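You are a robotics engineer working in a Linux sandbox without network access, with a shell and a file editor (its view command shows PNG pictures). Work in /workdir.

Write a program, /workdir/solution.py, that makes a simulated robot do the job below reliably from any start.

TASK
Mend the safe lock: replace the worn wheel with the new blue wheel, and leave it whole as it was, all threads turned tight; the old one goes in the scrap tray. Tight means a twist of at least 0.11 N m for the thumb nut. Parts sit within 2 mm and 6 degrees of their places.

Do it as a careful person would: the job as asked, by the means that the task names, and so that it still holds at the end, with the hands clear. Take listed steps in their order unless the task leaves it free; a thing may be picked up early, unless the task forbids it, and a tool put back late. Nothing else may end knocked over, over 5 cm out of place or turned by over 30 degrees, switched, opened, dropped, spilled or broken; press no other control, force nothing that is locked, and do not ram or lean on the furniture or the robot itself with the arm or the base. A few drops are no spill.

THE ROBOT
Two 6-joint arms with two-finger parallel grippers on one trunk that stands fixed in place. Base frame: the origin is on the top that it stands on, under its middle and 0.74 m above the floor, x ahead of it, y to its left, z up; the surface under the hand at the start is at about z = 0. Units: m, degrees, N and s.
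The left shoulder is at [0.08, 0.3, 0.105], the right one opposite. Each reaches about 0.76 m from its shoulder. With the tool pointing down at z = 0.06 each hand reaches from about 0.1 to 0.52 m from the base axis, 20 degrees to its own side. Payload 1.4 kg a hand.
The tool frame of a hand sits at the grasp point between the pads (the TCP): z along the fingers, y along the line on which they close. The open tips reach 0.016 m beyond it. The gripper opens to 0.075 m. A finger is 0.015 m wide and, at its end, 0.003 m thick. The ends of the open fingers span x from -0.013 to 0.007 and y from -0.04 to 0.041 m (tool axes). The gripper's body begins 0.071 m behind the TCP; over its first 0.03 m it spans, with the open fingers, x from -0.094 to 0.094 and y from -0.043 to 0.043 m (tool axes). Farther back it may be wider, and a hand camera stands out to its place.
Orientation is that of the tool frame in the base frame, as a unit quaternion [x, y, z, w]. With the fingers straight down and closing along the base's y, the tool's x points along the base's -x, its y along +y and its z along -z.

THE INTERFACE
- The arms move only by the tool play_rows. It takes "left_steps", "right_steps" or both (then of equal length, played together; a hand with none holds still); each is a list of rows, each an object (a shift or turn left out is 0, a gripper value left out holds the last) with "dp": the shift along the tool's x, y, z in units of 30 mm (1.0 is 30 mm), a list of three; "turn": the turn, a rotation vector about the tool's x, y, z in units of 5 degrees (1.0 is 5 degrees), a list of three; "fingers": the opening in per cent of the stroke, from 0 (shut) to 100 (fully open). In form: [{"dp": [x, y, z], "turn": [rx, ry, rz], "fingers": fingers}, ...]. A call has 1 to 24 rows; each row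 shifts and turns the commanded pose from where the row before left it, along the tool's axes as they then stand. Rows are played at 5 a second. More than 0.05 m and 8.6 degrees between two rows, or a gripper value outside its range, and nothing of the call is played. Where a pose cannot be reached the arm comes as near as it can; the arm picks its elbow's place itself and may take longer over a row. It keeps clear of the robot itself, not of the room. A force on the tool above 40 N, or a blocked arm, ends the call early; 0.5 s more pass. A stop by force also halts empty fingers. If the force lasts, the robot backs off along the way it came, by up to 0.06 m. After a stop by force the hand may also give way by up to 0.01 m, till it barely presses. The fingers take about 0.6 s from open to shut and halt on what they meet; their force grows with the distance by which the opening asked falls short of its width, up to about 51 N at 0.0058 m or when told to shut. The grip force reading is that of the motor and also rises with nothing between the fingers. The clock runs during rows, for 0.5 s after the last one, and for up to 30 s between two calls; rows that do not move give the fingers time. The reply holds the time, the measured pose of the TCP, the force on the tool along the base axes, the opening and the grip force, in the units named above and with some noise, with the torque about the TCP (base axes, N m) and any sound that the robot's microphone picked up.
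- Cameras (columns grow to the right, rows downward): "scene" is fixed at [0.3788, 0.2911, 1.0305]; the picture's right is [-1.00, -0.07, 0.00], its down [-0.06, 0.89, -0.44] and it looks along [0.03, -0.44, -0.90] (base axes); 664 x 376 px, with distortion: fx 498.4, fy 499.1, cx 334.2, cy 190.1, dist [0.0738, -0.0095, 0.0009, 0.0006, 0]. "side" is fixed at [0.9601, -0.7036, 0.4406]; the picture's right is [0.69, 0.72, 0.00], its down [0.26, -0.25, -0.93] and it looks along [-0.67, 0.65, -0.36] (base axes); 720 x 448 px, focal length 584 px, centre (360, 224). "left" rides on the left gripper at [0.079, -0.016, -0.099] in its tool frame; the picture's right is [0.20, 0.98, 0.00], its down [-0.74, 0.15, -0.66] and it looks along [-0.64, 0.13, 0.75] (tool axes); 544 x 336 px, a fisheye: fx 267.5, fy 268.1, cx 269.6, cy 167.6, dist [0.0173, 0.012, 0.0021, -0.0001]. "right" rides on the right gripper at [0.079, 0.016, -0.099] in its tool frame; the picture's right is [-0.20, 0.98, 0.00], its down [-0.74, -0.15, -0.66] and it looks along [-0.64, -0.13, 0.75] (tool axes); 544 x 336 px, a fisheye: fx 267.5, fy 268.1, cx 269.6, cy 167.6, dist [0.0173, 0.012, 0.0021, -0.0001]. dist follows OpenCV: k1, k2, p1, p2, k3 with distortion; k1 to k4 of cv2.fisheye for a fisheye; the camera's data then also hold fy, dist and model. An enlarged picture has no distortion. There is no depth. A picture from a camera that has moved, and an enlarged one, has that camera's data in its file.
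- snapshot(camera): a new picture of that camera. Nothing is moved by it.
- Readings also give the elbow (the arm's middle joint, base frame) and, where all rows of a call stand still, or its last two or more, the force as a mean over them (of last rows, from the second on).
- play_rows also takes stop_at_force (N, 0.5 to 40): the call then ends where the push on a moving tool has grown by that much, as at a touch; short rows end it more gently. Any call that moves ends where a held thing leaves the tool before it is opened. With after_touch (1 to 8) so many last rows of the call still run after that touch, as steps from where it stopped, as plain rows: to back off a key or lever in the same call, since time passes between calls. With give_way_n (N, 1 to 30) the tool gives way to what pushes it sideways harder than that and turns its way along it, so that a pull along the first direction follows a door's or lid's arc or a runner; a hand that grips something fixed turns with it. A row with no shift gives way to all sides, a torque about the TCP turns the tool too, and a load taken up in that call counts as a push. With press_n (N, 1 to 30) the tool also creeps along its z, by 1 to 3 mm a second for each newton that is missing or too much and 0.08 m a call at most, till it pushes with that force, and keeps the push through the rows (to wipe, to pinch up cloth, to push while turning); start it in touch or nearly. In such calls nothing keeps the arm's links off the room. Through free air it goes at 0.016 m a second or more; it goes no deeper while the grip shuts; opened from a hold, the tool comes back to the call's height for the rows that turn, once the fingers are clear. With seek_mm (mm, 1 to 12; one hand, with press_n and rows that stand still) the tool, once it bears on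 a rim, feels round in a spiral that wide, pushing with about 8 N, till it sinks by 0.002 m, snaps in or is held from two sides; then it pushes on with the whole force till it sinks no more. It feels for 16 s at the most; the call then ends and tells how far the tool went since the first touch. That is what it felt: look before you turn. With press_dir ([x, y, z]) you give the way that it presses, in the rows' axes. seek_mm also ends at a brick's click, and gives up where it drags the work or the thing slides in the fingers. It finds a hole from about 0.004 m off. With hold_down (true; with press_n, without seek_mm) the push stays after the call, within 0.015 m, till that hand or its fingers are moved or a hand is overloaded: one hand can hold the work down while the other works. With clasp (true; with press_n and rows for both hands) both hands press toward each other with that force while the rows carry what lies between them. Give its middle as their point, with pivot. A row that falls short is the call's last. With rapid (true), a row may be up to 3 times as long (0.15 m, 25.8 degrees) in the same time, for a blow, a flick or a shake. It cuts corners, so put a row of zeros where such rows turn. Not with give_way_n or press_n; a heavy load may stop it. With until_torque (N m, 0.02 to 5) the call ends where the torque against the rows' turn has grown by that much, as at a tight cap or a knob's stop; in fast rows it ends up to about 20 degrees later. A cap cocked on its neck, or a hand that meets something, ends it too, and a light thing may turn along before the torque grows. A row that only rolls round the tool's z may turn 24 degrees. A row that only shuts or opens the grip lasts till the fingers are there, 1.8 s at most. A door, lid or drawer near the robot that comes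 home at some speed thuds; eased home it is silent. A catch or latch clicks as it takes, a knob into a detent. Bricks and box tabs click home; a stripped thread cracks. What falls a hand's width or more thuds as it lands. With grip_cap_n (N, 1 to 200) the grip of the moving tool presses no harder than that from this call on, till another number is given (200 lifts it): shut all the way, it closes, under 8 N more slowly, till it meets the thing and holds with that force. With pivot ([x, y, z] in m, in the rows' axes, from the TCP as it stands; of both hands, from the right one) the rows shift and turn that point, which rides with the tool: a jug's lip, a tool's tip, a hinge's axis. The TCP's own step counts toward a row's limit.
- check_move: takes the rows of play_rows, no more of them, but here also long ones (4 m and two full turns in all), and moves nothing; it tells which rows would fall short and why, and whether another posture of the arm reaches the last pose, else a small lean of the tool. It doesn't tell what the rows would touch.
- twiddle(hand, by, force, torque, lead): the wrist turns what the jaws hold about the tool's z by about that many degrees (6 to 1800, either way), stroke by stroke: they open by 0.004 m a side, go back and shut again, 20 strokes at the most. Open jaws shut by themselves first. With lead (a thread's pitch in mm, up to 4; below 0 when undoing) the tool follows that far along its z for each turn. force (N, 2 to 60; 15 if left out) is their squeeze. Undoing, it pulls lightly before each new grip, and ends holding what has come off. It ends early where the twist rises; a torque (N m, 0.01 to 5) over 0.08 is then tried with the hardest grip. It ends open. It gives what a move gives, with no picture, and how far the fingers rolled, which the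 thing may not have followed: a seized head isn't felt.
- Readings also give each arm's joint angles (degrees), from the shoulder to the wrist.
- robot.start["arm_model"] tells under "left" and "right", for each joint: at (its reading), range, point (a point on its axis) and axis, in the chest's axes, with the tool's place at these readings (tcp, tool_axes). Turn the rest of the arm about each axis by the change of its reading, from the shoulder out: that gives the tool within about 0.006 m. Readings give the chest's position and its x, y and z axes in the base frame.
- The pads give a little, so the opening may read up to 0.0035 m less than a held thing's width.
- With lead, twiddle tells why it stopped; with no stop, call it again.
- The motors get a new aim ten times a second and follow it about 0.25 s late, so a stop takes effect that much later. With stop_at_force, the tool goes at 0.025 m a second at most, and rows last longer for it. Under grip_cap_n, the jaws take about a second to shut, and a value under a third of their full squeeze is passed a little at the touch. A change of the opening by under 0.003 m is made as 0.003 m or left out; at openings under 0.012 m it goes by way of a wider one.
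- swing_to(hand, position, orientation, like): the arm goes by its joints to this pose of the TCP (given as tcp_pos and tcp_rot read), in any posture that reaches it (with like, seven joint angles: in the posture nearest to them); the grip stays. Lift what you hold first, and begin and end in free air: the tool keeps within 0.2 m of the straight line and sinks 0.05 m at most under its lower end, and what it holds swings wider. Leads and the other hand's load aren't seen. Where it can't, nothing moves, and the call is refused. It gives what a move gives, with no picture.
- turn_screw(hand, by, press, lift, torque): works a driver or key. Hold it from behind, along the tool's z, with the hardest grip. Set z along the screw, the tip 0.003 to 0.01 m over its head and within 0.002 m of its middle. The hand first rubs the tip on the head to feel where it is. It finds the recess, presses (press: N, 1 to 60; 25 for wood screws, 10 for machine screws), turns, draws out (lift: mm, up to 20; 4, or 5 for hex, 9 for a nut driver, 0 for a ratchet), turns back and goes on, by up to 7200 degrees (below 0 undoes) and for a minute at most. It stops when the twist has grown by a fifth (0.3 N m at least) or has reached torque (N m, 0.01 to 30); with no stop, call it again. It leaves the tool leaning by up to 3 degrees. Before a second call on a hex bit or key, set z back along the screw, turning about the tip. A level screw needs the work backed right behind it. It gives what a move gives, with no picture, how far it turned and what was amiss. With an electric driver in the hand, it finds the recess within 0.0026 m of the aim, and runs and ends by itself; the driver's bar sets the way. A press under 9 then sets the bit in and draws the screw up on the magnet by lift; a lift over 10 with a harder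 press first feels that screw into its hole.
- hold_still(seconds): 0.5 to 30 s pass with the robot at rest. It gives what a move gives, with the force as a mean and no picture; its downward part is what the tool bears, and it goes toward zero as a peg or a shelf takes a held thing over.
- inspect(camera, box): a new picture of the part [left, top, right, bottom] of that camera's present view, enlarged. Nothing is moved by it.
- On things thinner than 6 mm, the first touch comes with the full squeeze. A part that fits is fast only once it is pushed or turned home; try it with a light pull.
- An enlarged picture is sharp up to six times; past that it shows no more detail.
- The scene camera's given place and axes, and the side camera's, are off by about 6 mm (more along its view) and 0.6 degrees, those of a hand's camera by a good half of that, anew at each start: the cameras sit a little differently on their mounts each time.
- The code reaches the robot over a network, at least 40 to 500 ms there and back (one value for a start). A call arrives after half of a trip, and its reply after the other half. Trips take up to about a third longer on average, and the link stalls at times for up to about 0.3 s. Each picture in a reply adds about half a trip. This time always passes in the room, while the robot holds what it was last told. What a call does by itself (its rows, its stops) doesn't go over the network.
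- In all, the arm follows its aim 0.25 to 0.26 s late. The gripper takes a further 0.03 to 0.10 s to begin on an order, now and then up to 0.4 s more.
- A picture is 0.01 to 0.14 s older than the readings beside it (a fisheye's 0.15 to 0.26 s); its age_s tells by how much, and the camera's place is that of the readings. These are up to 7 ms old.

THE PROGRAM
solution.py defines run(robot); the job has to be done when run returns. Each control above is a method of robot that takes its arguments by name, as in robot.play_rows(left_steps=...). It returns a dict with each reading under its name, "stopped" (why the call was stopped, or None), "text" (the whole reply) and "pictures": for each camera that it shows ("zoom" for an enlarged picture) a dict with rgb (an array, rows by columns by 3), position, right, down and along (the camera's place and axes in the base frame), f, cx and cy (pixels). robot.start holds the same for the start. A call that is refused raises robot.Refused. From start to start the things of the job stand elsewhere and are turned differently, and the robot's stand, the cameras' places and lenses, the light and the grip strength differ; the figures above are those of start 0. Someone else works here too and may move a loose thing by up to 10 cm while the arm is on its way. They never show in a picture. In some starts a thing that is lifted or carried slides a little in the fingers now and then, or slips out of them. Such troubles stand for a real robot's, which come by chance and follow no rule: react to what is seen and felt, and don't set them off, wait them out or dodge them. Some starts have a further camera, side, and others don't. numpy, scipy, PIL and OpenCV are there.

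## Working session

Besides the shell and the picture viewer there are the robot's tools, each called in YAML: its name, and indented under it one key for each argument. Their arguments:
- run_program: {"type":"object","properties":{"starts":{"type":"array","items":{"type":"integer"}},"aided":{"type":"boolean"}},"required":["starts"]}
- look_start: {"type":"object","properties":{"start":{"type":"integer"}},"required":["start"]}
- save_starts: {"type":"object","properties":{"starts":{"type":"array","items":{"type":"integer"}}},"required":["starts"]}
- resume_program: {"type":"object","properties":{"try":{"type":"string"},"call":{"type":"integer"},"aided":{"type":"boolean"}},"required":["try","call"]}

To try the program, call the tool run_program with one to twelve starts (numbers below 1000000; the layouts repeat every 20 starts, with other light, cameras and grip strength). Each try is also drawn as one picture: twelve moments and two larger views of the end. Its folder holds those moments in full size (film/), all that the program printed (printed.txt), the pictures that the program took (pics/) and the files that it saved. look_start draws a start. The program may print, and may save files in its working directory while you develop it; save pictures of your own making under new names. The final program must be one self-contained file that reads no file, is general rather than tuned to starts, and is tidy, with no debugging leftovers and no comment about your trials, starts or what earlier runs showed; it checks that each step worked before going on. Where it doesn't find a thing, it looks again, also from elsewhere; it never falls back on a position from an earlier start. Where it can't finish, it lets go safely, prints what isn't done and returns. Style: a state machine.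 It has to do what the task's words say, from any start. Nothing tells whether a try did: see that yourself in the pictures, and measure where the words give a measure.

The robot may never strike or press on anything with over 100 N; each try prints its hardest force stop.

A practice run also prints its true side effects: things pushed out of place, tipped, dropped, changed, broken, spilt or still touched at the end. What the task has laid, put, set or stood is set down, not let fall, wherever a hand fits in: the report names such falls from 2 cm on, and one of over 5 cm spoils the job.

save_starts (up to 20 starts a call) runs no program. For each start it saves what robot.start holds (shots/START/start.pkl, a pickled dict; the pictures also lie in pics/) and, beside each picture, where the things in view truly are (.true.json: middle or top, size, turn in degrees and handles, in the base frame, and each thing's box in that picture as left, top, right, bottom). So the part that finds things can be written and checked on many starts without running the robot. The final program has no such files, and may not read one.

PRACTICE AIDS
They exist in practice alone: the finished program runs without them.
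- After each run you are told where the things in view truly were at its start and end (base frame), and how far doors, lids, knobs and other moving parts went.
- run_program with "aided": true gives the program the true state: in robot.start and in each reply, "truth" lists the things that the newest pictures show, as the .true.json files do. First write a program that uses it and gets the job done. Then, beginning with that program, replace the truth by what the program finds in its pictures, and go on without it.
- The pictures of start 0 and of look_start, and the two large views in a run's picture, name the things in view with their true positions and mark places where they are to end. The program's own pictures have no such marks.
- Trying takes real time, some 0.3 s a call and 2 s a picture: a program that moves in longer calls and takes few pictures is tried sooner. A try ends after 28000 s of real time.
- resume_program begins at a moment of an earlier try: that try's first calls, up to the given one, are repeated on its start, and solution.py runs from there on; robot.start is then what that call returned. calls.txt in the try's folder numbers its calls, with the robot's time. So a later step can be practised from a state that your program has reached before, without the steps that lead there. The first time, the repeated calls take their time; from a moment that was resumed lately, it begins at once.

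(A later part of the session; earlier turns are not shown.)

```bash
cd /workdir && cat src/e_bench.py src/f_hands.py
```

```text
# ---------------------------------------------------------------- what lies where

GOOD_SHARE = 0.6
LEVEL = 4 * DEG
SEARCH_SPAN = 0.13
GRID_STEP = 5 * MM
GRID = level_grid((0, 0), 0.45, GRID_STEP, 0.0)


class Bench:
    """What is known of the things on the bench, and the ways of seeing them."""

    def __init__(self, robot):
        self.scene, self.arm = SceneCamera(robot), None
        self.places, self.seated = {}, set()
        self.held = self.in_hand = None
        self.once_bare = False

    def seat(self, part):
        return self.places[BASE] @ part.seat

    def held_pose(self):
        return self.arm.pose() @ self.in_hand

    def view(self, eye, points, subjects=()):
        picture, camera = eye.look(points)
        blockers = [(thing.shape, pose) for thing, pose in self.places.items()
                    if thing not in subjects and thing not in (STAND, TRAY)]
        if eye is self.arm:
            tool = camera @ inverse(eye.mount)
            blockers.append((finger_bodies(eye.opening()), tool))
            if self.held and self.held not in subjects:
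                blockers.append((self.held.shape, tool @ self.in_hand))
        return View(picture, camera, blockers)

    def sight_tool(self, room=10 * MM):
        """Where the tool is believed to be, and where it truly is, going by the lock, which is screwed down."""
        lock = self.places[BASE]
        shape = BASE.shape.joined(*((part.shape, inverse(lock) @ pose)
                                    for part, pose in self.places.items() if part in self.seated))
        view = self.view(self.arm, BASE.cage(lock, room), self.seated | {BASE})
        tool, in_sight = view.pose @ inverse(self.arm.mount), len(view.outline(shape, lock)[0])
        if in_sight < 25 and self.held is HOOD:
            return tool, tool
        slack = (10, 10, 10, 3, 3, 3) if in_sight > 150 else (1.5, 1.5, 1.5, 0.3, 0.3, 0.4)
        match = fit(shape, lock, view, slack)
        if match.share < 0.8 and in_sight > 150:
            guesses = scan(shape, lock, view, room + 15 * MM, 2.5 * MM, np.arange(-6, 7, 3) * DEG, best=3)
            rough = [fit(shape, guess, view, slack, 7 * MM).pose for guess in guesses]
            match = best_of([match] + [fit(shape, pose, view, slack) for pose in rough])
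        if match.share < GOOD_SHARE:
            raise Trouble("the hand camera does not make out the lock")
        return tool, lock @ inverse(match.pose) @ tool

    def see_lock(self, room=10 * MM):
        self.arm.learn(*self.sight_tool(room))

    def see_held(self):
        """Learn how the held part sits between the fingers."""
        part = self.held
        view = self.view(self.arm, part.cage(self.held_pose(), 8 * MM), [part])
        tool, shape = view.pose @ inverse(self.arm.mount), Shape().joined((part.shape, self.in_hand))
        match = fit(shape, tool, view, (3, 1, 2, 0.7, 2, 0.5), 3 * MM)
        if match.share < 0.8:
            pad = frame((0, 0, TIP - 4 * MM))
            for pivot, slide in itertools.product((0, -8, 8, -16, 16), (0, 3)):
                guess = tool @ pad @ frame((0, 0, slide * MM), turn((0, pivot * DEG, 0))) @ inverse(pad)
                other = fit(shape, guess, view, (4, 1, 4, 0.7, 6, 0.5), 4 * MM)
                match = other if other.count > 1.1 * match.count else match
        if match.share < 0.5:
            raise Trouble(f"the {part.name} does not sit in the fingers as it should")
        spin = 0.0 if part.notch is None else notch_turn(view, match.pose @ self.in_hand, part)
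        self.in_hand = inverse(tool) @ match.pose @ self.in_hand @ upright((0, 0, 0), spin)
        if abs(spin) > 10 * DEG:
            raise Trouble(f"the notch of the {part.name} lies elsewhere than thought")

    def match(self, thing, guess, view, eye, span, any_turn):
        """The best fit of the thing's outline within span of the guess."""
        step = max(span / 16, thing.radius / 35, 0.6 * MM)

        def best_near(start, sway):
            slack = (5, 5, 4 if eye is self.arm else 10, sway, sway, 5 if thing.period else 0.01)
            return best_of(fit(thing.shape, pose, view, slack, 2 * MM + step)
                           for pose in scan(thing.shape, start, view, span, step, thing.yaws(step, any_turn), best=2))

        level = best_near(upright(guess[:3, 3], yaw_of(guess)), 0.7)
        aslant = best_near(guess, 4) if tilt_of(guess) > LEVEL else level
        return aslant if aslant.share > level.share + 0.08 else level

    def recognise(self, thing, guess, eye, span, any_turn=False, least=GOOD_SHARE):
        """Look for the thing within span of the guess, and note its place if it is there."""
        view = self.view(eye, thing.cage(guess, span + any_turn * (thing.radius - thing.width / 2)), [thing])
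        pose, share, count = match = self.match(thing, guess, view, eye, span, any_turn)
        if share < least or count < 0.35 * len(view.outline(thing.shape, pose, clipped=False)[0]):
            return False
        rivals = (self.match(form, guess, view, eye, span + 5 * MM, True) for form in forms_of(thing)[1:] if eye is self.arm)
        if best_of([match, *rivals]) is not match:
            return False
        if eye is not self.arm:
            sight = pose[:3, 3] - view.pose[:3, 3]
            pose = shifted(pose, sight * (guess[2, 3] - pose[2, 3]) / sight[2])
        elif thing.notch is not None:
            pose = pose @ upright((0, 0, 0), notch_turn(view, pose, thing))
        self.places[thing] = pose if tilt_of(pose) > LEVEL and eye is self.arm else upright(pose[:3, 3], yaw_of(pose))
        return True

    def orient_lock(self, lock, eye):
        """The lock's pose with its x toward the bolt, or None if the picture does not tell which end that is."""
        view, votes = self.view(eye, CLOSED_LOCK.cage(lock, 10 * MM)), 0
        lock = fit(CLOSED_LOCK.shape, lock, view, (10, 10, 10, 1, 1, 2)).pose
        view.blockers = [(HOOD.shape, lock @ HOOD.seat)] + [(nut.shape, lock @ nut.seat) for nut in NUTS]
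        ends = {1: lock, -1: lock @ upright((0, 0, 0), np.pi)}
        for way, pose in ends.items():
            bolt, screws = view.hits(Shape(BOLT), pose), view.hits(Shape(*SCREWS[:2]), pose)
            if len(bolt) >= 6 and bolt.mean() > 0.5:
                votes += way
            elif len(bolt) >= 6 and bolt.mean() < 0.25 and screws.sum() > 0.6 * len(screws):
                votes -= way
        return ends.get(np.sign(votes))

    def see(self, thing, span=10 * MM):
        return self.recognise(thing, self.places[thing], self.arm, span)

    def search(self, thing, eye, centre, span):
        """Look over the whole bench round the centre, then closely at the likeliest patches."""
        view = self.view(eye, level_grid(centre, span, span / 2, 0.0).reshape(-1, 3))
        found = patches(view, thing.tint, thing.patch, centre + UP * thing.height, span)
        yaw = yaw_of(self.places.get(BASE, np.eye(4)))
        return any(self.recognise(thing, upright(point - UP * thing.height, yaw), eye, 0.55 * thing.radius, True)
                   for point in found[:4])

    def behind_lock(self, points):
        """How far the points lie from the lock's middle line toward the leaflet, which stands behind it."""
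        return carry(inverse(self.places[BASE]), points)[..., 1]

    def may_lie(self, thing, foot):
        """Whether the thing can have come to rest there."""
        on_post = thing is not HOOD and length(foot[:2] - self.places[BASE][:2, 3]) < 8 * MM
        lowest, highest = WORN_WHEEL.seat[2, 3] - 2 * MM if on_post else -8 * MM, 20 * MM
        for other, pose in self.places.items():
            if other is not thing and isinstance(other, Part) and length((foot - pose[:3, 3]) * (1, 1, 2)) < 8 * MM:
                return False
            if other not in (thing, TRAY, *self.seated) and other.distance(pose, foot) <= 0:
                lowest, highest = max(lowest, pose[2, 3] + 4 * MM), max(highest, pose[2, 3] + other.height + 4 * MM)
        return lowest < foot[2] < highest and (thing is TRAY or self.behind_lock(foot) < 70 * MM)

    def guesses(self, thing, view, middle, span, count):
        """The likeliest forms and poses of the thing on the level of the middle, within span of it."""
        step, yaw = max(2 * MM, thing.radius / 14), yaw_of(self.places[BASE])
        poses = scan(thing.shape, upright(middle, yaw), view, span, step, thing.yaws(step, True), 4 * count)
        found = [(thing, pose) for pose in poses if self.may_lie(thing, pose[:3, 3])][:count]
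        for form in forms_of(thing)[1:]:
            feet = patches(view, form.tint, form.patch, middle + UP * form.hold, span) - UP * form.hold
            for foot in [foot for foot in feet if self.may_lie(form, foot)][:count // 2]:
                found.append((form, scan(form.shape, upright(foot), view, 6 * step, step, form.yaws(step / 2, True))[0]))
        return found

    def look_round(self, thing, eye, centre):
        """Look round the centre for a thing that was moved or has dropped; gives the form in which it lies."""
        view, near = self.view(eye, level_grid(centre, SEARCH_SPAN, SEARCH_SPAN / 2, 0.0).reshape(-1, 3)), eye is self.arm
        guesses = self.guesses(thing, view, centre + UP * 2 * MM, SEARCH_SPAN, 6)
        for base, level in (STAND, 12), (BASE, 8), (BASE, 21), (BASE, 36), (BASE, 52):
            middle = self.places[base][:3, 3] + UP * level * MM
            if near and thing is not TRAY and length(centre - middle) < SEARCH_SPAN + base.radius:
                guesses += self.guesses(thing, view, middle, base.length / 2, 2)
        aslant = [turn(UP * k * 60 * DEG) @ (25 * DEG, 0, 0) for k in range(6)]
        for forms, leans, sway in [(forms_of(thing), [np.zeros(3)], 0.7)] + [([thing], aslant, 15)] * near:
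            candidates = []
            for form, guess in (one for one in guesses if one[0] in forms):
                slack = (8, 8, 4, sway, sway, 8 if form.period else 0.01)
                rough = best_of(fit(form.shape, guess @ frame(axes=turn(lean)), view, slack, 5 * MM) for lean in leans)
                pose, share, count = fit(form.shape, rough.pose, view, slack, 3 * MM)
                facing = unit(view.pose[:3, 3] - pose[:3, 3]) @ pose[:3, 2]
                if share > 0.5 and count > 30 and facing > 0.45 and self.may_lie(form, pose[:3, 3]):
                    candidates.append((count * share, form, pose))
            for _, form, pose in sorted(candidates, key=lambda one: -one[0])[:2 + len(forms)]:
                if self.recognise(form, pose, eye, 5 * MM, least=GOOD_SHARE if form in FALLEN_NUTS else 0.75):
                    if self.may_lie(form, self.places[form][:3, 3]):
                        return form
                    del self.places[form]
        return None

    def work_area(self):
        """The grid's points, and which of them lie in front of the lock and in easy reach."""
        points = carry(self.places[BASE], GRID)
        return points, (GRID[..., 1] < 5 * MM) & (length(points) > 0.15) & (abs(self.arm.reach(points) - 0.32) < 0.115)

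    def see_bare(self):
        """Which points of the grid have the bench's own colour just now."""
        points, area = self.work_area()
        view = self.view(self.scene, points[area])
        pixels = view.project(points)
        tones = cv2.GaussianBlur(np.log(view.sample(pixels) + 8), (0, 0), 1)
        tones -= np.median(tones[area & view.inside(pixels)], axis=0)
        light = tones.mean(-1)
        bare = view.inside(pixels) & (length(tones - light[..., None]) < 0.11) & (light > -0.6) & (light < 0.3)
        self.once_bare = self.once_bare | bare
        return bare

    def free_spots(self, part, avoid=()):
        """Bare places for the part, the handiest first; all lie between things that stand on the bench."""
        points, usable = self.work_area()
        standing = [self.arm.pivots[0], self.arm.pivots[0] * (1, -1, 1)]
        for thing in BASE, TRAY, STAND:
            standing.extend(thing.cage(self.places[thing], 0))
        standing = carry(inverse(self.places[BASE]), standing)
        usable &= ((GRID >= standing.min(0)) & (GRID <= standing.max(0)))[..., :2].all(-1)
        room_now, room_once = (cv2.distanceTransform(mask.astype(np.uint8), cv2.DIST_L2, 5) * GRID_STEP
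                               for mask in (self.see_bare(), self.once_bare))
        usable &= room_once > part.radius
        for thing, pose in self.places.items():
            usable &= thing.distance(pose, points) > part.radius + 20 * MM
        cost = length(GRID) + 0.3 * (room_now < part.radius)
        given = list(avoid)
        for point in points[usable][np.argsort(cost[usable])]:
            if all(length(point - other) > 18 * MM for other in given):
                given.append(point)
                yield point


# ---------------------------------------------------------------- handling

CLEAR_HEIGHT = 80 * MM
JAW_ROOM = 14 * MM
FULL_GRIP = 200
LIGHT_GRIP = 10
STROKE_SWING = 16 * DEG
TIGHT = 0.11
TIPPING_LEAN = 47 * DEG
MOST_DRIFT = np.repeat([3.5 * MM, 2 * DEG], 3)


class Hand:
    """The working arm's ways of handling the parts. A grasp is the part's pose in the tool's frame."""

    def __init__(self, arm, bench):
        self.arm, self.bench, self.drift = arm, bench, np.zeros(6)

    # -- choosing

    def is_clear(self, part, tool):
        """Whether the fingers can open and shut round the part there without the hand touching anything else."""
        bench = self.bench
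        rims = np.vstack([carry(pose, thing.shape.rims()) for thing, pose in bench.places.items() if thing is not part])
        rims = rims[rims[:, 2] > carry(tool, (0, 0, TIP))[2] + 3 * MM]
        corners = carry(tool, HAND_CORNERS * MM)
        if tilt_of(tool) > 15 * DEG and (bench.behind_lock(corners) - corners[:, 2] / 2).max() > 55 * MM:
            return False
        room = finger_bodies(part.width, JAW_ROOM).joined((HAND_BODY, np.eye(4)))
        return not len(rims) or room.gap(carry(inverse(tool), rims)) > 3 * MM

    def suits(self, part, grasp, pose, margin=1 * DEG):
        """Whether the part can be taken from that pose, or brought to it, in this grasp."""
        arm, tool = self.arm, pose @ inverse(grasp)
        in_lock = BASE.distance(self.bench.places[BASE], pose[:3, 3]) == 0
        lift = in_lock * (max(part.entry, POST_TOP) - part.seat[2, 3])
        return (abs(arm.roll(tool)) < 112 * DEG - margin and abs(tool[2, 1]) < LEVEL and self.is_clear(part, tool)
                and all(arm.margin(shifted(tool, UP * height)) > margin for height in (0, lift + 15 * MM))
                and not (length(tool[:2, 3]) < 0.16 and arm.fouls_robot(tool)))

    def choose_grasp(self, part, *poses):
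        """The most upright grasp that suits all these poses of the part, or None."""
        turns = [0] if part.period else sorted(range(-90, 90, 6), key=abs)
        for lean, margin in (0, 4), (6, 4), (0, 1), (-6, 2), (12, 2), (-12, 2), (20, 2), (-20, 2), (30, 2), (-30, 2):
            tips = UP * (part.hold + 6 * MM * abs(np.sin(lean * DEG)))
            for degrees, back in itertools.product(turns, (0, 180)):
                grasp = inverse(tool_at(tips, (degrees + back) * DEG, lean * DEG))
                if all(self.suits(part, grasp, pose, margin * DEG) for pose in poses):
                    return grasp
        return None

    def choose_spot(self, part, avoid=()):
        """A pose on the bare bench to which the held part can go, and from which it can be taken further."""
        bench = self.bench
        onward = part.grasps if part in FALLEN_NUTS else [self.choose_grasp(part, bench.seat(part))]
        for point in bench.free_spots(part, avoid):
            for swing in 0, 30, -30, 60, -60, 90, -90, 135, -135, 180:
                pose = upright(point, yaw_of(bench.places[BASE]) + swing * DEG)
                if self.suits(part, bench.in_hand, pose, 4 * DEG) and any(
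                        grasp is None or self.suits(part, grasp, pose, 4 * DEG) for grasp in onward):
                    return pose
        raise Trouble(f"there is no room on the bench for the {part.name}")

    def choose_strokes(self, tips):
        """The tool's poses over the widest clockwise stroke that the arm can make round a nut."""
        arm, best = self.arm, []
        for lean in 0, 8, -8, 16:
            poses = [tool_at(tips, arm.bearing(tips) + roll * DEG, lean * DEG) for roll in np.arange(112.5, -113, -7.5)]
            for fine, run in itertools.groupby(poses, lambda pose: arm.margin(shifted(pose, UP * 10 * MM)) > 1.5 * DEG):
                best = max(best, list(run) if fine else [], key=len)
            if len(best) > 18:
                break
        if len(best) < 6:
            raise Trouble("a thumb nut is out of the arm's reach")
        spare = max(0, len(best) - 24) // 2
        return best[spare:spare + 24]

    # -- moving

    def lowest(self, tool):
        bench = self.bench
        tips = carry(tool, (0, 0, TIP))[2]
        return min(tips, carry(tool @ bench.in_hand, bench.held.shape.rims())[:, 2].min()) if bench.held else tips

    def raised(self, tool):
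        return shifted(tool, UP * max(0, CLEAR_HEIGHT - self.lowest(tool)))

    def rise(self):
        self.arm.move(self.raised(self.arm.goal), stride=8 * MM)

    def travel(self, goal, **options):
        """Go to the goal, if need be over the top of everything on the bench, and not round behind the lock."""
        arm, bench, way = self.arm, self.bench, difference(goal, self.arm.goal)
        if length(way[:2]) > 12 * MM or length(way[3:]) > 8 * DEG:
            self.rise()
            limit = max(0, bench.behind_lock(arm.goal[:3, 3]), bench.behind_lock(goal[:3, 3]))
            arm.move(*(shifted(tool, -bench.places[BASE][:3, 1] * max(0, bench.behind_lock(tool[:3, 3]) - limit))
                       for tool in arm.route(arm.goal, self.raised(goal), 25 * MM, 6.5 * DEG)),
                     stride=45 * MM, swing=8 * DEG, **options)
        arm.move(goal, stride=10 * MM, **options)

    def holds(self, part):
        return abs(self.arm.opening() - part.width + 1.5 * MM) < 3 * MM

    def hover(self, part, grasp, height):
        """Bring the open fingertips this high over the part's top."""
        tool = shifted(self.bench.places[part] @ inverse(grasp), UP * (part.height - part.hold + height))
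        self.travel(shifted(tool, UP * 8 * MM), opening=part.width + JAW_ROOM)
        if not self.arm.settle(tool, 2 * MM, 2 * MM) and self.arm.pose()[2, 3] > tool[2, 3] + 4 * MM:
            raise Trouble(f"something is in the way over the {part.name}")

    def take(self, part, grasp):
        arm, bench = self.arm, self.bench
        tool = bench.places[part] @ inverse(grasp)
        arm.settle(shifted(tool, UP * (part.height - part.hold + 3 * MM)))
        arm.move(shifted(tool, -UP * 3 * MM * (part is SPACER)), stride=3 * MM)
        for _ in range(3):
            if arm.pose()[2, 3] > tool[2, 3] + 1.5 * MM:
                arm.shift(-UP * 2 * MM)
        arm.relax()
        arm.grip(0, grip_cap_n=FULL_GRIP)
        if not self.holds(part):
            arm.grip(part.width + JAW_ROOM)
            raise Trouble(f"the fingers missed the {part.name}")
        self.now_holding(part, bench.places[part])

    def now_holding(self, part, pose):
        bench = self.bench
        bench.held, bench.in_hand = part, inverse(self.arm.pose()) @ pose
        bench.in_hand[1, 3] = 0
        bench.seated.discard(part)
        del bench.places[part]

    def lower(self, distance, push):
        """Bring the held part down by that distance and push a little beyond; tells how far it is short."""
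        arm = self.arm
        level = arm.pose()[2, 3] - distance
        arm.shift(UP * (level - push - arm.goal[2, 3]), stride=3 * MM)
        return arm.pose()[2, 3] - level

    def let_go(self):
        arm, bench, part = self.arm, self.bench, self.bench.held
        arm.relax()
        pose = bench.held_pose()
        arm.grip(part.width + JAW_ROOM)
        bench.places[part], bench.held = upright(pose[:3, 3], yaw_of(pose)), None
        arm.shift(UP * (part.height - part.hold + 10 * MM))

    def set_down(self, pose):
        """Lay the held part on the bench; tells whether it got there."""
        arm, bench = self.arm, self.bench
        self.travel(shifted(pose, UP * 14 * MM) @ inverse(bench.in_hand))
        bench.see_held()
        arm.settle(shifted(pose, UP * 10 * MM) @ inverse(bench.in_hand), 3 * MM, 3 * MM)
        if self.lower(bench.held_pose()[2, 3], 6 * MM) > 7 * MM:
            return False
        self.let_go()
        return True

    def thread_on(self, part):
        """Bring the held part's hole onto its post or stud; tells whether it went on.

        Where it lands on top instead, the camera tells how far the hand drifts on its way down,
        and later attempts spread out in a spiral.
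        """
        arm, bench = self.arm, self.bench
        seat, sideways = bench.seat(part), np.array([1, 1, 0, 0, 0, 1])

        def over(height, aside=0):
            pose = shifted(seat, UP * (part.entry + height - seat[2, 3]) + aside)
            return nudged(pose, -self.drift) @ inverse(bench.in_hand)

        first = max(10 * MM, (BASE.height + 8 * MM - part.entry) * (part is HOOD))
        self.travel(over(first))
        arm.settle(over(first), 2 * MM, 3 * MM)
        bench.see_lock()
        bench.see_held()
        arm.settle(over(first), 1.2 * MM, 3 * MM)
        for attempt in range(14):
            aside = turn(UP * attempt * 137.5 * DEG) @ (0.6 * MM * max(0, attempt - 1) ** 0.5, 0, 0)
            arm.move(over(9 * MM), stride=4 * MM)
            arm.settle(over(6 * MM, aside), across=0.5 * MM)
            start = difference(arm.pose(), over(6 * MM))
            if self.lower(bench.held_pose()[2, 3] - part.entry, 7 * MM) < -3 * MM:
                return True
            miss = difference(bench.sight_tool()[1] @ bench.in_hand, seat) - start
            self.drift = np.clip(self.drift + 0.65 * miss * sideways, -MOST_DRIFT, MOST_DRIFT)
            arm.move(over(6 * MM), stride=4 * MM)
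            bench.see_held()
        self.drift = np.zeros(6)
        return False

    def lay_in_tray(self):
        """Set the held wheel on the tray's floor, leaning the hand outward as far as its reach asks for."""
        arm, bench, part = self.arm, self.bench, self.bench.held
        spot = carry(bench.places[TRAY], UP * TRAY_FLOOR)
        spot -= turn(UP * arm.bearing(spot)) @ (20 * MM, 0, 0)
        tool = self.leaning_over(spot + UP * 20 * MM)
        tool = shifted(tool, UP * (spot[2] - self.lowest(tool)))
        self.travel(shifted(tool, UP * (TRAY.height + 12 * MM)))
        was = bench.places[TRAY]
        if not bench.see(TRAY, 30 * MM):
            return False
        tool = shifted(tool, bench.places[TRAY][:3, 3] - was[:3, 3])
        arm.move(shifted(tool, UP * (TRAY.height + 12 * MM)), shifted(tool, UP * 15 * MM), stride=8 * MM)
        self.lower(arm.pose()[2, 3] - tool[2, 3], 5 * MM)
        self.let_go()
        bench.places[part][2, 3] = bench.places[TRAY][2, 3] + TRAY_FLOOR
        return True

    def can_tip(self):
        """Whether leaning the hand outward would turn the held, fallen nut far enough toward upright."""
        axis = self.bench.held.axis
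        return (tool_at(np.zeros(3), 0, TIPPING_LEAN) @ self.bench.in_hand)[2, :3] @ axis > axis[2] + 0.65

    def tip(self):
        """Set the held, fallen nut down with the hand leaning far outward, so that it settles a quarter turn further."""
        arm, bench, nut = self.arm, self.bench, self.bench.held
        for point, roll in itertools.product(bench.free_spots(HOOD), (0, 25, -25)):
            yaw = arm.bearing(point) + roll * DEG
            tool = tool_at(point, yaw, TIPPING_LEAN)
            tool = shifted(tool, -UP * self.lowest(tool))
            if (arm.reach(point) > 0.3 and self.is_clear(nut, tool) and arm.margin(tool) > 3 * DEG
                    and arm.margin(tool_at(point + UP * 0.05, yaw)) > 3 * DEG and not arm.fouls_robot(tool)):
                self.travel(shifted(tool, UP * 12 * MM))
                arm.settle(shifted(tool, UP * 8 * MM), 3 * MM, 3 * MM)
                self.lower(self.lowest(arm.pose()), 5 * MM)
                self.let_go()
                self.travel(tool_at(point + UP * CLEAR_HEIGHT, yaw))
                return
        raise Trouble(f"there is no room on the bench to tip the {nut.name}")

    def viewpoints(self, point):
        """Poses high over the bench, in front of the lock, from which the hand camera sees the point."""
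        arm = self.arm
        for swing in 0, 50, -50, 100, -100:
            yaw = arm.bearing(point) + swing * DEG
            away = (point - turn(UP * yaw) @ (50 * MM, 0, 0) - arm.pivots[0]) * (1, 1, 0)
            tips = arm.pivots[0] * (1, 1, 0) + unit(away) * np.clip(length(away), 0.21, 0.37) + UP * 0.1
            tool = tool_at(tips, yaw)
            in_front = self.bench.behind_lock(tips) < 30 * MM and abs(arm.bearing(tips)) < 100 * DEG
            if in_front and length(tips[:2]) > 0.15 and arm.margin(tool) > DEG:
                yield tool

    def leaning_over(self, point):
        """The most upright pose of the tool with the fingertips at the point."""
        for lean in range(0, 52, 2):
            tool = tool_at(point, self.arm.bearing(point), lean * DEG)
            if self.arm.margin(tool) > 3 * DEG:
                return tool
        raise Trouble("that place is out of the arm's reach")

    # -- thumb nuts

    def reach_for_nut(self, nut, tool):
        """Bring the open fingers round the nut, at this pose of a stroke."""
        arm, opening = self.arm, nut.width + JAW_ROOM
        if length(arm.goal[:3, 3] - tool[:3, 3]) > 12 * MM:
            above = shifted(tool, UP * 18 * MM)
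            self.travel(above, opening=opening)
            arm.settle(above, 2 * MM, 2 * MM)
            self.bench.see_lock()
            arm.settle(above, 1.5 * MM, 2 * MM)
        arm.move(tool, stride=4 * MM, swing=STROKE_SWING, rapid=True)
        arm.settle(tool, 1.2 * MM, 1.5 * MM, tries=3)

    def pinch_nut(self, nut, force):
        self.arm.grip(0, grip_cap_n=force)
        if not self.holds(nut):
            self.unpinch_nut(nut)
            raise Trouble(f"the fingers missed the {nut.name}")

    def unpinch_nut(self, nut):
        self.arm.relax()
        self.arm.grip(nut.width + JAW_ROOM)

    def comes_free(self):
        """Pull lightly at the pinched nut; tells whether it came along."""
        arm, start = self.arm, self.arm.goal
        level = arm.pose()[2, 3]
        arm.shift(UP * 8 * MM)
        if arm.pose()[2, 3] > level + 4 * MM:
            return True
        arm.move(start, stride=8 * MM)
        return False
```

```bash
cd /workdir && cat src/a_geometry.py src/c_models.py dbg.py
```

```text
import itertools
from collections import namedtuple

import cv2
import numpy as np
from scipy.spatial import ConvexHull
from scipy.spatial.transform import Rotation

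MM = 0.001
DEG = np.pi / 180
UP = np.array([0.0, 0.0, 1.0])
FINGERS_DOWN = np.diag([-1.0, 1.0, -1.0])
TIP = 16.2 * MM


class Trouble(Exception):
    """A step did not work out; the text says what is amiss."""


# ---------------------------------------------------------------- geometry

def turn(vector):
    return Rotation.from_rotvec(vector).as_matrix()


def turn_vector(matrix):
    return Rotation.from_matrix(matrix[:3, :3]).as_rotvec()


def frame(position=(0, 0, 0), axes=None):
    pose = np.eye(4)
    pose[:3, 3] = position
    if axes is not None:
        pose[:3, :3] = axes
    return pose


def upright(position, yaw=0.0):
    return frame(position, turn(UP * yaw))


def shifted(pose, shift):
    return frame(shift) @ pose


def inverse(pose):
    return frame(-pose[:3, :3].T @ pose[:3, 3], pose[:3, :3].T)


def carry(pose, points):
    return np.asarray(points) @ pose[:3, :3].T + pose[:3, 3]


def difference(goal, pose):
    """Shift and turn, in the outer axes, that take pose to goal."""
    return np.r_[goal[:3, 3] - pose[:3, 3], turn_vector(goal[:3, :3] @ pose[:3, :3].T)]


def nudged(pose, step):
    return frame(pose[:3, 3] + step[:3], turn(step[3:]) @ pose[:3, :3])


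def yaw_of(pose):
    return np.arctan2(pose[1, 0], pose[0, 0])


def tilt_of(pose):
    return np.arccos(min(1.0, abs(pose[2, 2])))


def wrapped(angle, period=2 * np.pi):
    return (angle + period / 2) % period - period / 2


def length(vector):
    return np.linalg.norm(vector, axis=-1)


def unit(vector):
    return vector / (length(vector)[..., None] + 1e-12)



def heading(tool):
    """The way that the hand camera looks, seen from above."""
    return np.arctan2(-tool[0, 1], tool[1, 1])


def tool_at(tips, yaw, lean=0.0):
    """The tool's pose with the fingertips' middle at this point, leaning about the line on which they close."""
    axes = turn(UP * yaw) @ turn((0, -lean, 0)) @ FINGERS_DOWN
    return frame(tips - axes[:, 2] * TIP, axes)


# ---------------------------------------------------------------- the things of the job

class Thing:
    """Something on the bench. Its frame lies at its foot; measures are given in mm.

    patch: the tint and radius of a patch on its top that gives it away from afar.
    period: the turn in degrees after which it looks the same; 0 for a round thing.
    """

    notch = None

    def __init__(self, name, shape, size, patch, period=0):
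        self.name, self.shape, self.period = name, shape, period * DEG
        self.length, self.width, self.height = np.multiply(size, MM)
        self.tint, self.patch = patch[0], patch[1] * MM
        self.radius = np.hypot(self.length, self.width) / 2 if period else self.width / 2

    def distance(self, pose, points):
        """How far the points are from its footprint, seen from above."""
        local = carry(inverse(pose), points)[..., :2]
        if not self.period:
            return length(local) - self.radius
        return length(np.maximum(abs(local) - (self.length / 2, self.width / 2), 0))

    def yaws(self, step, any_turn):
        """The turns at which to try its outline in a scan with that step."""
        sway = self.period / 2 if any_turn else min(self.period, 12 * DEG)
        return np.linspace(-sway, sway, 2 * int(sway * self.radius / (3 * step)) + 1)

    def cage(self, pose, room):
        """Corners of a box that holds it with room to spare."""
        x, y = self.length / 2 + room, self.width / 2 + room
        return carry(pose, list(itertools.product((-x, x), (-y, y), (0, self.height))))


class Part(Thing):
    """A loose part of the lock.

    hold: how far over its foot the fingertips take it; seat: its place in the lock;
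    entry: the height of its foot at which its hole meets the post or stud;
    notch: the width and depth of the notch in its rim, and the angle in degrees at which it lies.
    """

    def __init__(self, name, shape, size, patch, hold, seat, entry, notch=None, period=0):
        super().__init__(name, shape, size, patch, period)
        self.hold, self.entry, self.seat = hold * MM, entry * MM, frame(np.multiply(seat, MM))
        self.notch = None if notch is None else np.multiply(notch, (MM, MM, DEG))


def mark(x, y, radius, height, tint):
    return disc(x, y, radius, (height, height), tint)


def wheel(name, body, face, patch, level, notch_angle):
    shape = Shape(disc(0, 0, 23, (0.1, 7), body), mark(0, 0, 15, 7, face), mark(0, 0, 6.4, 7, ANY))
    return Part(name, shape, (46, 46, 7), patch, hold=1.5, seat=(0, 0, level), entry=48, notch=(6, 4, notch_angle))


class FallenNut(Part):
    """A thumb nut that has come to rest some other way up.

    rest: the nut's pose in this frame; grasps: those from which the hand can tip it toward upright.
    """

    def __init__(self, name, rest, size, hold, period, grasps):
        super().__init__(name, Shape().joined((NUT_SHAPE, rest)), size, (BRASS, 12), hold, (0, 0, 0), 65, None, period)
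        self.axis, self.grasps = rest[:3, 2], grasps


NUT_SHAPE = Shape(disc(0, 0, 12.5, (4.2, 12.7), ANY, crease=ANY), disc(0, 0, 6.4, (0, 4.2), ANY, crease=ANY),
                  mark(0, 0, 2.85, 12.7, ANY), mark(0, 0, 2.85, 0, ANY))
NUTS = [Part(name, NUT_SHAPE, (25, 25, 12.7), (BRASS, 12), hold=4, seat=(x, 0, 52), entry=65)
        for name, x in (("outer thumb nut", -42), ("bolt-side thumb nut", 42))]
FALLEN_NUTS = [
    FallenNut("thumb nut on its head", frame(UP * 12.7 * MM, turn((0, np.pi, 0))), (25, 25, 12.7), 1.2, 0,
              [inverse(upright((0, 0, 0), yaw * DEG) @ tool_at(np.array([-3, 0, 4.3]) * MM, 0, -34 * DEG))
               for yaw in range(0, 360, 20)]),
    FallenNut("thumb nut on its rim", frame(np.array([-8.45, 0, 12.5]) * MM, turn((0, np.pi / 2, 0))), (17, 25, 25), 8, 360,
              [inverse(tool_at(UP * 8 * MM, 0, lean * DEG)) for lean in (-15, 0)])]
HOOD = Part("hood", Shape(block(0, 0, (53.9, 28.9), (0, 43.85), DARK, foot=False),
                          mark(0, 0, 7, 44.3, BRASS), mark(0, 0, 4.9, 44.3, opposite(BRASS))),
            (108, 58, 44), (DARK, 40), hold=20, seat=(0, 0, 8), entry=24, period=180)
CAM = Part("drive cam", Shape(disc(0, 0, 16.9, (0.5, 7.8), ANY, crease=ANY), mark(0, 0, 6.4, 7.8, ANY)),
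           (34, 34, 7.8), (ANY, 17), hold=2.2, seat=(0, 0, 40), entry=48, notch=(8, 4, 0))
SPACER = Part("spacer", Shape(disc(0, 0, 13, (0, 4), ANY), mark(0, 0, 6.4, 4, ANY)),
              (26, 26, 4), (ANY, 13), hold=0.5, seat=(0, 0, 28.9), entry=48)
RED_WHEEL = wheel("red wheel", GOLD, RED, (RED, 12), 32.9, 220)
WORN_WHEEL = wheel("worn wheel", ANY, ANY, (DARK, 23), 21.6, 140)
NEW_WHEEL = wheel("blue wheel", GOLD, BLUE, (BLUE, 9), 21.6, 140)

BOLT = block(51.7, 0, (20.2, 11.8), (8, 16), BRASS, foot=False)
SCREWS = [mark(x, y, 4.45, 9.3, BRIGHT) for x in (84, -84) for y in (-37, 37)]
BASE = Thing("lock", Shape(block(0, 0, (94.85, 47.75), (0, 7.8), GREEN), *SCREWS, BOLT,
                           disc(0, 0, 23, (10.4, 17.3), BRASS), mark(0, 0, 15, 17.3, GREEN),
                           disc(0, 0, 13, (17.5, 21.5), ANY),
                           disc(0, 0, 6, (21.5, 46.4), ANY, foot=False), disc(0, 0, 5, (46.4, 48), None),
                           *(disc(x, 0, 2.5, (8, 52), None) for x in (-42, 42)),
                           *(disc(x, 0, 2.5, (52, 63.5), BRIGHT, foot=False) for x in (-42, 42))),
             (190, 96, 65), (BRASS, 12), period=360)
CLOSED_LOCK = Thing("lock", BASE.shape.joined(*((part.shape, part.seat) for part in (HOOD, *NUTS))),
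                    (190, 96, 65), (BRASS, 12), period=180)
TRAY = Thing("scrap tray", Shape(block(0, 0, (69.3, 54.3), (0, 30), RED, rounding=12)),
             (140, 110, 30), (RED, 50), period=180)
STAND = Thing("stand", Shape(disc(0, 0, 42, (0, 12), None)), (84, 84, 12), (ANY, 30))
TRAY_FLOOR = 4 * MM
POST_TOP = 48 * MM


def forms_of(thing):
    """The thing itself, then the other ways in which it can lie."""
    if thing in FALLEN_NUTS:
        return [thing, NUTS[0]] + [form for form in FALLEN_NUTS if form is not thing]
    return [thing] + FALLEN_NUTS * (thing in NUTS)
"""dev wrapper: runs lib.run with logging; pickles the job at each state for resuming."""
import sys,os,pickle,copyreg,time,traceback,functools
os.environ['OMP_NUM_THREADS']=os.environ['OPENBLAS_NUM_THREADS']='1'
sys.path.insert(0,'/workdir')
import numpy as np, cv2
cv2.setNumThreads(1)
import lib
from lib import *
import tools
np.set_printoptions(suppress=True,linewidth=200,precision=1)
THINGS=[*NUTS,HOOD,CAM,SPACER,RED_WHEEL,WORN_WHEEL,NEW_WHEEL,BASE,CLOSED_LOCK,TRAY,STAND,*FALLEN_NUTS]
def thing(i): return THINGS[i]
for c in (Thing,Part,FallenNut): copyreg.pickle(c,lambda t:(thing,(THINGS.index(t),)))
def six(d): return np.r_[d[:3]/MM,d[3:]/DEG]
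class Proxy:
    def __init__(s,r,n=0): s.r,s.n,s.t,s.truth,s.pic,s.start,s.Refused=r,n,0,[],0,r.start,r.Refused
    def __reduce__(s): return (int,())
    def __getattr__(s,k):
        f=getattr(s.r,k)
        def call(**kw):
            s.n+=1; out=f(**kw); s.t=out.get('t',s.t); s.truth=out.get('truth',s.truth); s.pic+=bool(out.get('pictures'))
            extra={k:v for k,v in out.items() if not k.startswith(('right','left','chest','stop')) and k not in('pictures','text','t','truth') and v}
            if extra: print('   !',s.n,extra)
            return out
        return call
NOTE=[""]; R=None; FITS=[]; VIEWS=[]
def tru(part=None):
    key={'outer thumb nut':'nut','bolt-side thumb nut':'nut','drive cam':'cam'}.get(part.name,'nut' if 'nut' in part.name else part.name) if part else ''
    return ' '.join(f"<{t['name'][:6]} {np.array(t['centre'])*1000} y{t.get('yaw')} t{t.get('tilt')}>" for t in R.truth if 'centre' in t and key in t['name'] and not any(w in t['name'] for w in('box','leaflet')))
def wrap(cls,name,after):
    f=getattr(cls,name)
    @functools.wraps(f)
    def g(self,*a,**k):
        n0=len(FITS); before=after(self,None,None,a,True); out='raised'
        try: out=f(self,*a,**k); return out
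        finally: after(self,out,before,a,False,FITS[n0:])
    setattr(cls,name,g)
def best(fits): 
    m=best_of(fits) if fits else None; note,NOTE[0]=NOTE[0],''
    return f'{m.share:.2f}/{m.count}'+(f'x{len(fits)}' if len(fits)>2 else '')+' '+note if m else '-'
def install():
    fit0=lib.fit
    def fit(shape,guess,view,*a):
        m=fit0(shape,guess,view,*a); FITS.append(m); VIEWS[:]=max(VIEWS*(bool(VIEWS) and VIEWS[0][0] is view)+[(view,shape,m.pose,m.count*m.share)],key=lambda x:x[3]),; return m
    view0=Bench.view; os.makedirs('vw',exist_ok=True)
    def view(b,eye,points,subjects=()):
        v=view0(b,eye,points,subjects); a=b.arm
        pickle.dump(dict(jpg=cv2.imencode('.jpg',v.image.astype(np.uint8),[1,96])[1],f=v.f,centre=v.centre,pose=v.pose,hand=eye is a,subjects=list(subjects),places=b.places,seated=b.seated,held=b.held,in_hand=b.in_hand,mount=a and a.mount,opening=a and a.opening(),state=STATE[0],truth=R.truth),open(f'vw/{R.n}.pkl','wb'))
        return v
    Bench.view=view
    lib.fit=fit
    notch0=lib.notch_turn
    def notch(*a):
        out=notch0(*a); NOTE[0]=f'n{out/DEG:.1f}'; return out
    lib.notch_turn=notch
    def shot(tag):
        if VIEWS:
            v,s,p,_=VIEWS[0]; cv2.imwrite(f'bad_{R.n}_{tag}.jpg',tools.draw(v,(s,p))[...,::-1])
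    def lock(b,out,before,a,pre,fits=()):
        if pre: return
        ok=not isinstance(out,str)
        print(f'    lock {best(fits)}',six(difference(out[1],out[0])) if ok else out,*(('held-seat',six(difference(out[1]@b.in_hand,b.seat(b.held)))) if ok and b.held else ()),f'#{R.n}')
        out='' if ok else out
        if out=='raised' or max(m.share for m in fits)<.72: shot('lock')
    def held(b,out,before,a,pre,fits=()):
        if pre: return b.in_hand
        print(f'    held {best(fits)}',six(difference(b.in_hand,before)),f'#{R.n}')
        if out=='raised' or max(m.share for m in fits)<.7: shot('held')
    def rec(b,out,before,a,pre,fits=()):
        if pre: return
        th=a[0]; p=b.places.get(th)
        print(f'    see {th.name[:9] if th not in FALLEN_NUTS else 'nut '+th.name[-4:]} {type(a[2]).__name__[:3]} {out} {best(fits)}',*((p[:3,3]/MM,f'y{yaw_of(p)/DEG:.1f} t{tilt_of(p)/DEG:.0f}','d',six(difference(p,a[1]))[:3]) if out is True else (a[1][:3,3]/MM,)),tru(th),f'#{R.n}')
        if out is not True or max(m.share for m in fits)<.7: shot('see')
    def lower(h,out,before,a,pre,fits=()):
        if pre: return
        b=h.bench; print('    lower',*(('drift',six(h.drift)[[0,1,5]]) if a[1]==7*MM else ()),np.array(a)/MM,'short',out if out=='raised' else round(out/MM,1),'at',b.held_pose()[:3,3]/MM,'F',h.arm.reply[h.arm.side+'_force'])
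    def grip(a,out,before,args,pre,fits=()):
        if not pre and args[0]==0 and STATE[0] not in('loosen','run_down'): print('    grip',round(a.opening()/MM,1),'tips',carry(a.pose(),(0,0,TIP))/MM,'h',round(heading(a.pose())/DEG),'tilt',round(tilt_of(a.pose())/DEG),'F',a.reply[a.side+'_force'])
    def free(h,out,before,a,pre,fits=()):
        if pre: return print(f'{h.arm.twist():.2f}',end=' ')
        if out: print('free')
    def unpinch(h,out,before,a,pre,fits=()):
        if pre and STATE[0]!='loosen': print(f'{h.arm.twist():.2f}',end=' ')
    def friction(a,out,before,args,pre,fits=()):
        if not pre: print('    drag',(a.drag/DEG*10).round(),'droop',(a.droop/DEG*10).round(),'offs',a.offsets[:6]/DEG,a.offsets[6:]/MM)
    def mount(a,out,before,args,pre,fits=()):
        if not pre: print('    mount',best(fits),(out[0]-a.read_mount)[:3,3]/MM)
    for c,n,f in((Bench,'sight_tool',lock),(Bench,'see_held',held),(Bench,'recognise',rec),(Hand,'lower',lower),(Arm,'grip',grip),(Hand,'comes_free',free),(Hand,'unpinch_nut',unpinch),(Arm,'find_friction',friction),(Arm,'find_mount',mount)): wrap(c,n,f)
    hits0=View.hits
    def hits(v,*a):
        h=hits0(v,*a); print('    hits',h.sum(),len(h)); return h
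    View.hits=hits
    twist0=Arm.twist
    def twist(a):
        v=twist0(a)
        if STATE[0]=='tighten': print(v,end=',')
        return v
    Arm.twist=twist
STATE=['']
def main(robot,saved=None,stop=None,prepare=None,most=10):
    global R
    install(); R=Proxy(robot); screen=sys.stdout; sys.stdout=open('log.txt','w',buffering=1)
    if saved:
        job,name,R.n=pickle.load(open(saved,'rb')); job.bench.scene.robot=R; reply=R.hold_still(seconds=0.5)
        for a in job.arms: a.robot,a.reply=R,reply
        state=getattr(job,name); job.hand.__dict__.setdefault('drift',np.zeros(6)); job.__dict__.setdefault('astray',False); job.__dict__.setdefault('lost_at',{})
    else: job=Job(R); state=job.find_lock
    if prepare: state=prepare(job,R) or state
    os.makedirs('st',exist_ok=True)
    while state:
        STATE[0]=name=state.__name__
        if name not in('next_move','step_done'):
            print(f'\n[{name} {job.steps[0][0].name if job.steps else ""}] t={R.t:.0f} call={R.n} cpu={time.process_time():.0f}'.lstrip('\n' if name not in('tighten','check_nut') else ''),flush=True)
            for a in job.arms: a.lens=dict(a.lens,rgb=np.zeros(a.lens['rgb'].shape[:2],bool)); a.reply={k:v for k,v in a.reply.items() if k!='pictures'}
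            job.bench.scene.lens=dict(job.bench.scene.lens,rgb=np.zeros(job.bench.scene.lens['rgb'].shape[:2],bool))
            pickle.dump((job,name,R.n),open(f'st/{R.n}.pkl','wb'))
            if stop and stop(job,name): break
        try: state=state()
        except (Trouble,robot.Refused) as t:
            print(f'TROUBLE: {t} (call {R.n})'); job.troubles+=1
            state=job.recover if job.troubles<=most else None
        except Exception: traceback.print_exc(file=sys.stdout); break
    np.set_printoptions(precision=1); print('END t',R.t,'calls',R.n); R.snapshot(camera='scene'); print(tru())
    sys.stdout=screen; L=open('log.txt').read().split('\n')
    print(*[l[:130] for l in L if l.startswith(('TROUBLE','END','Trace'))][-7:],sep='\n')
    return job
```

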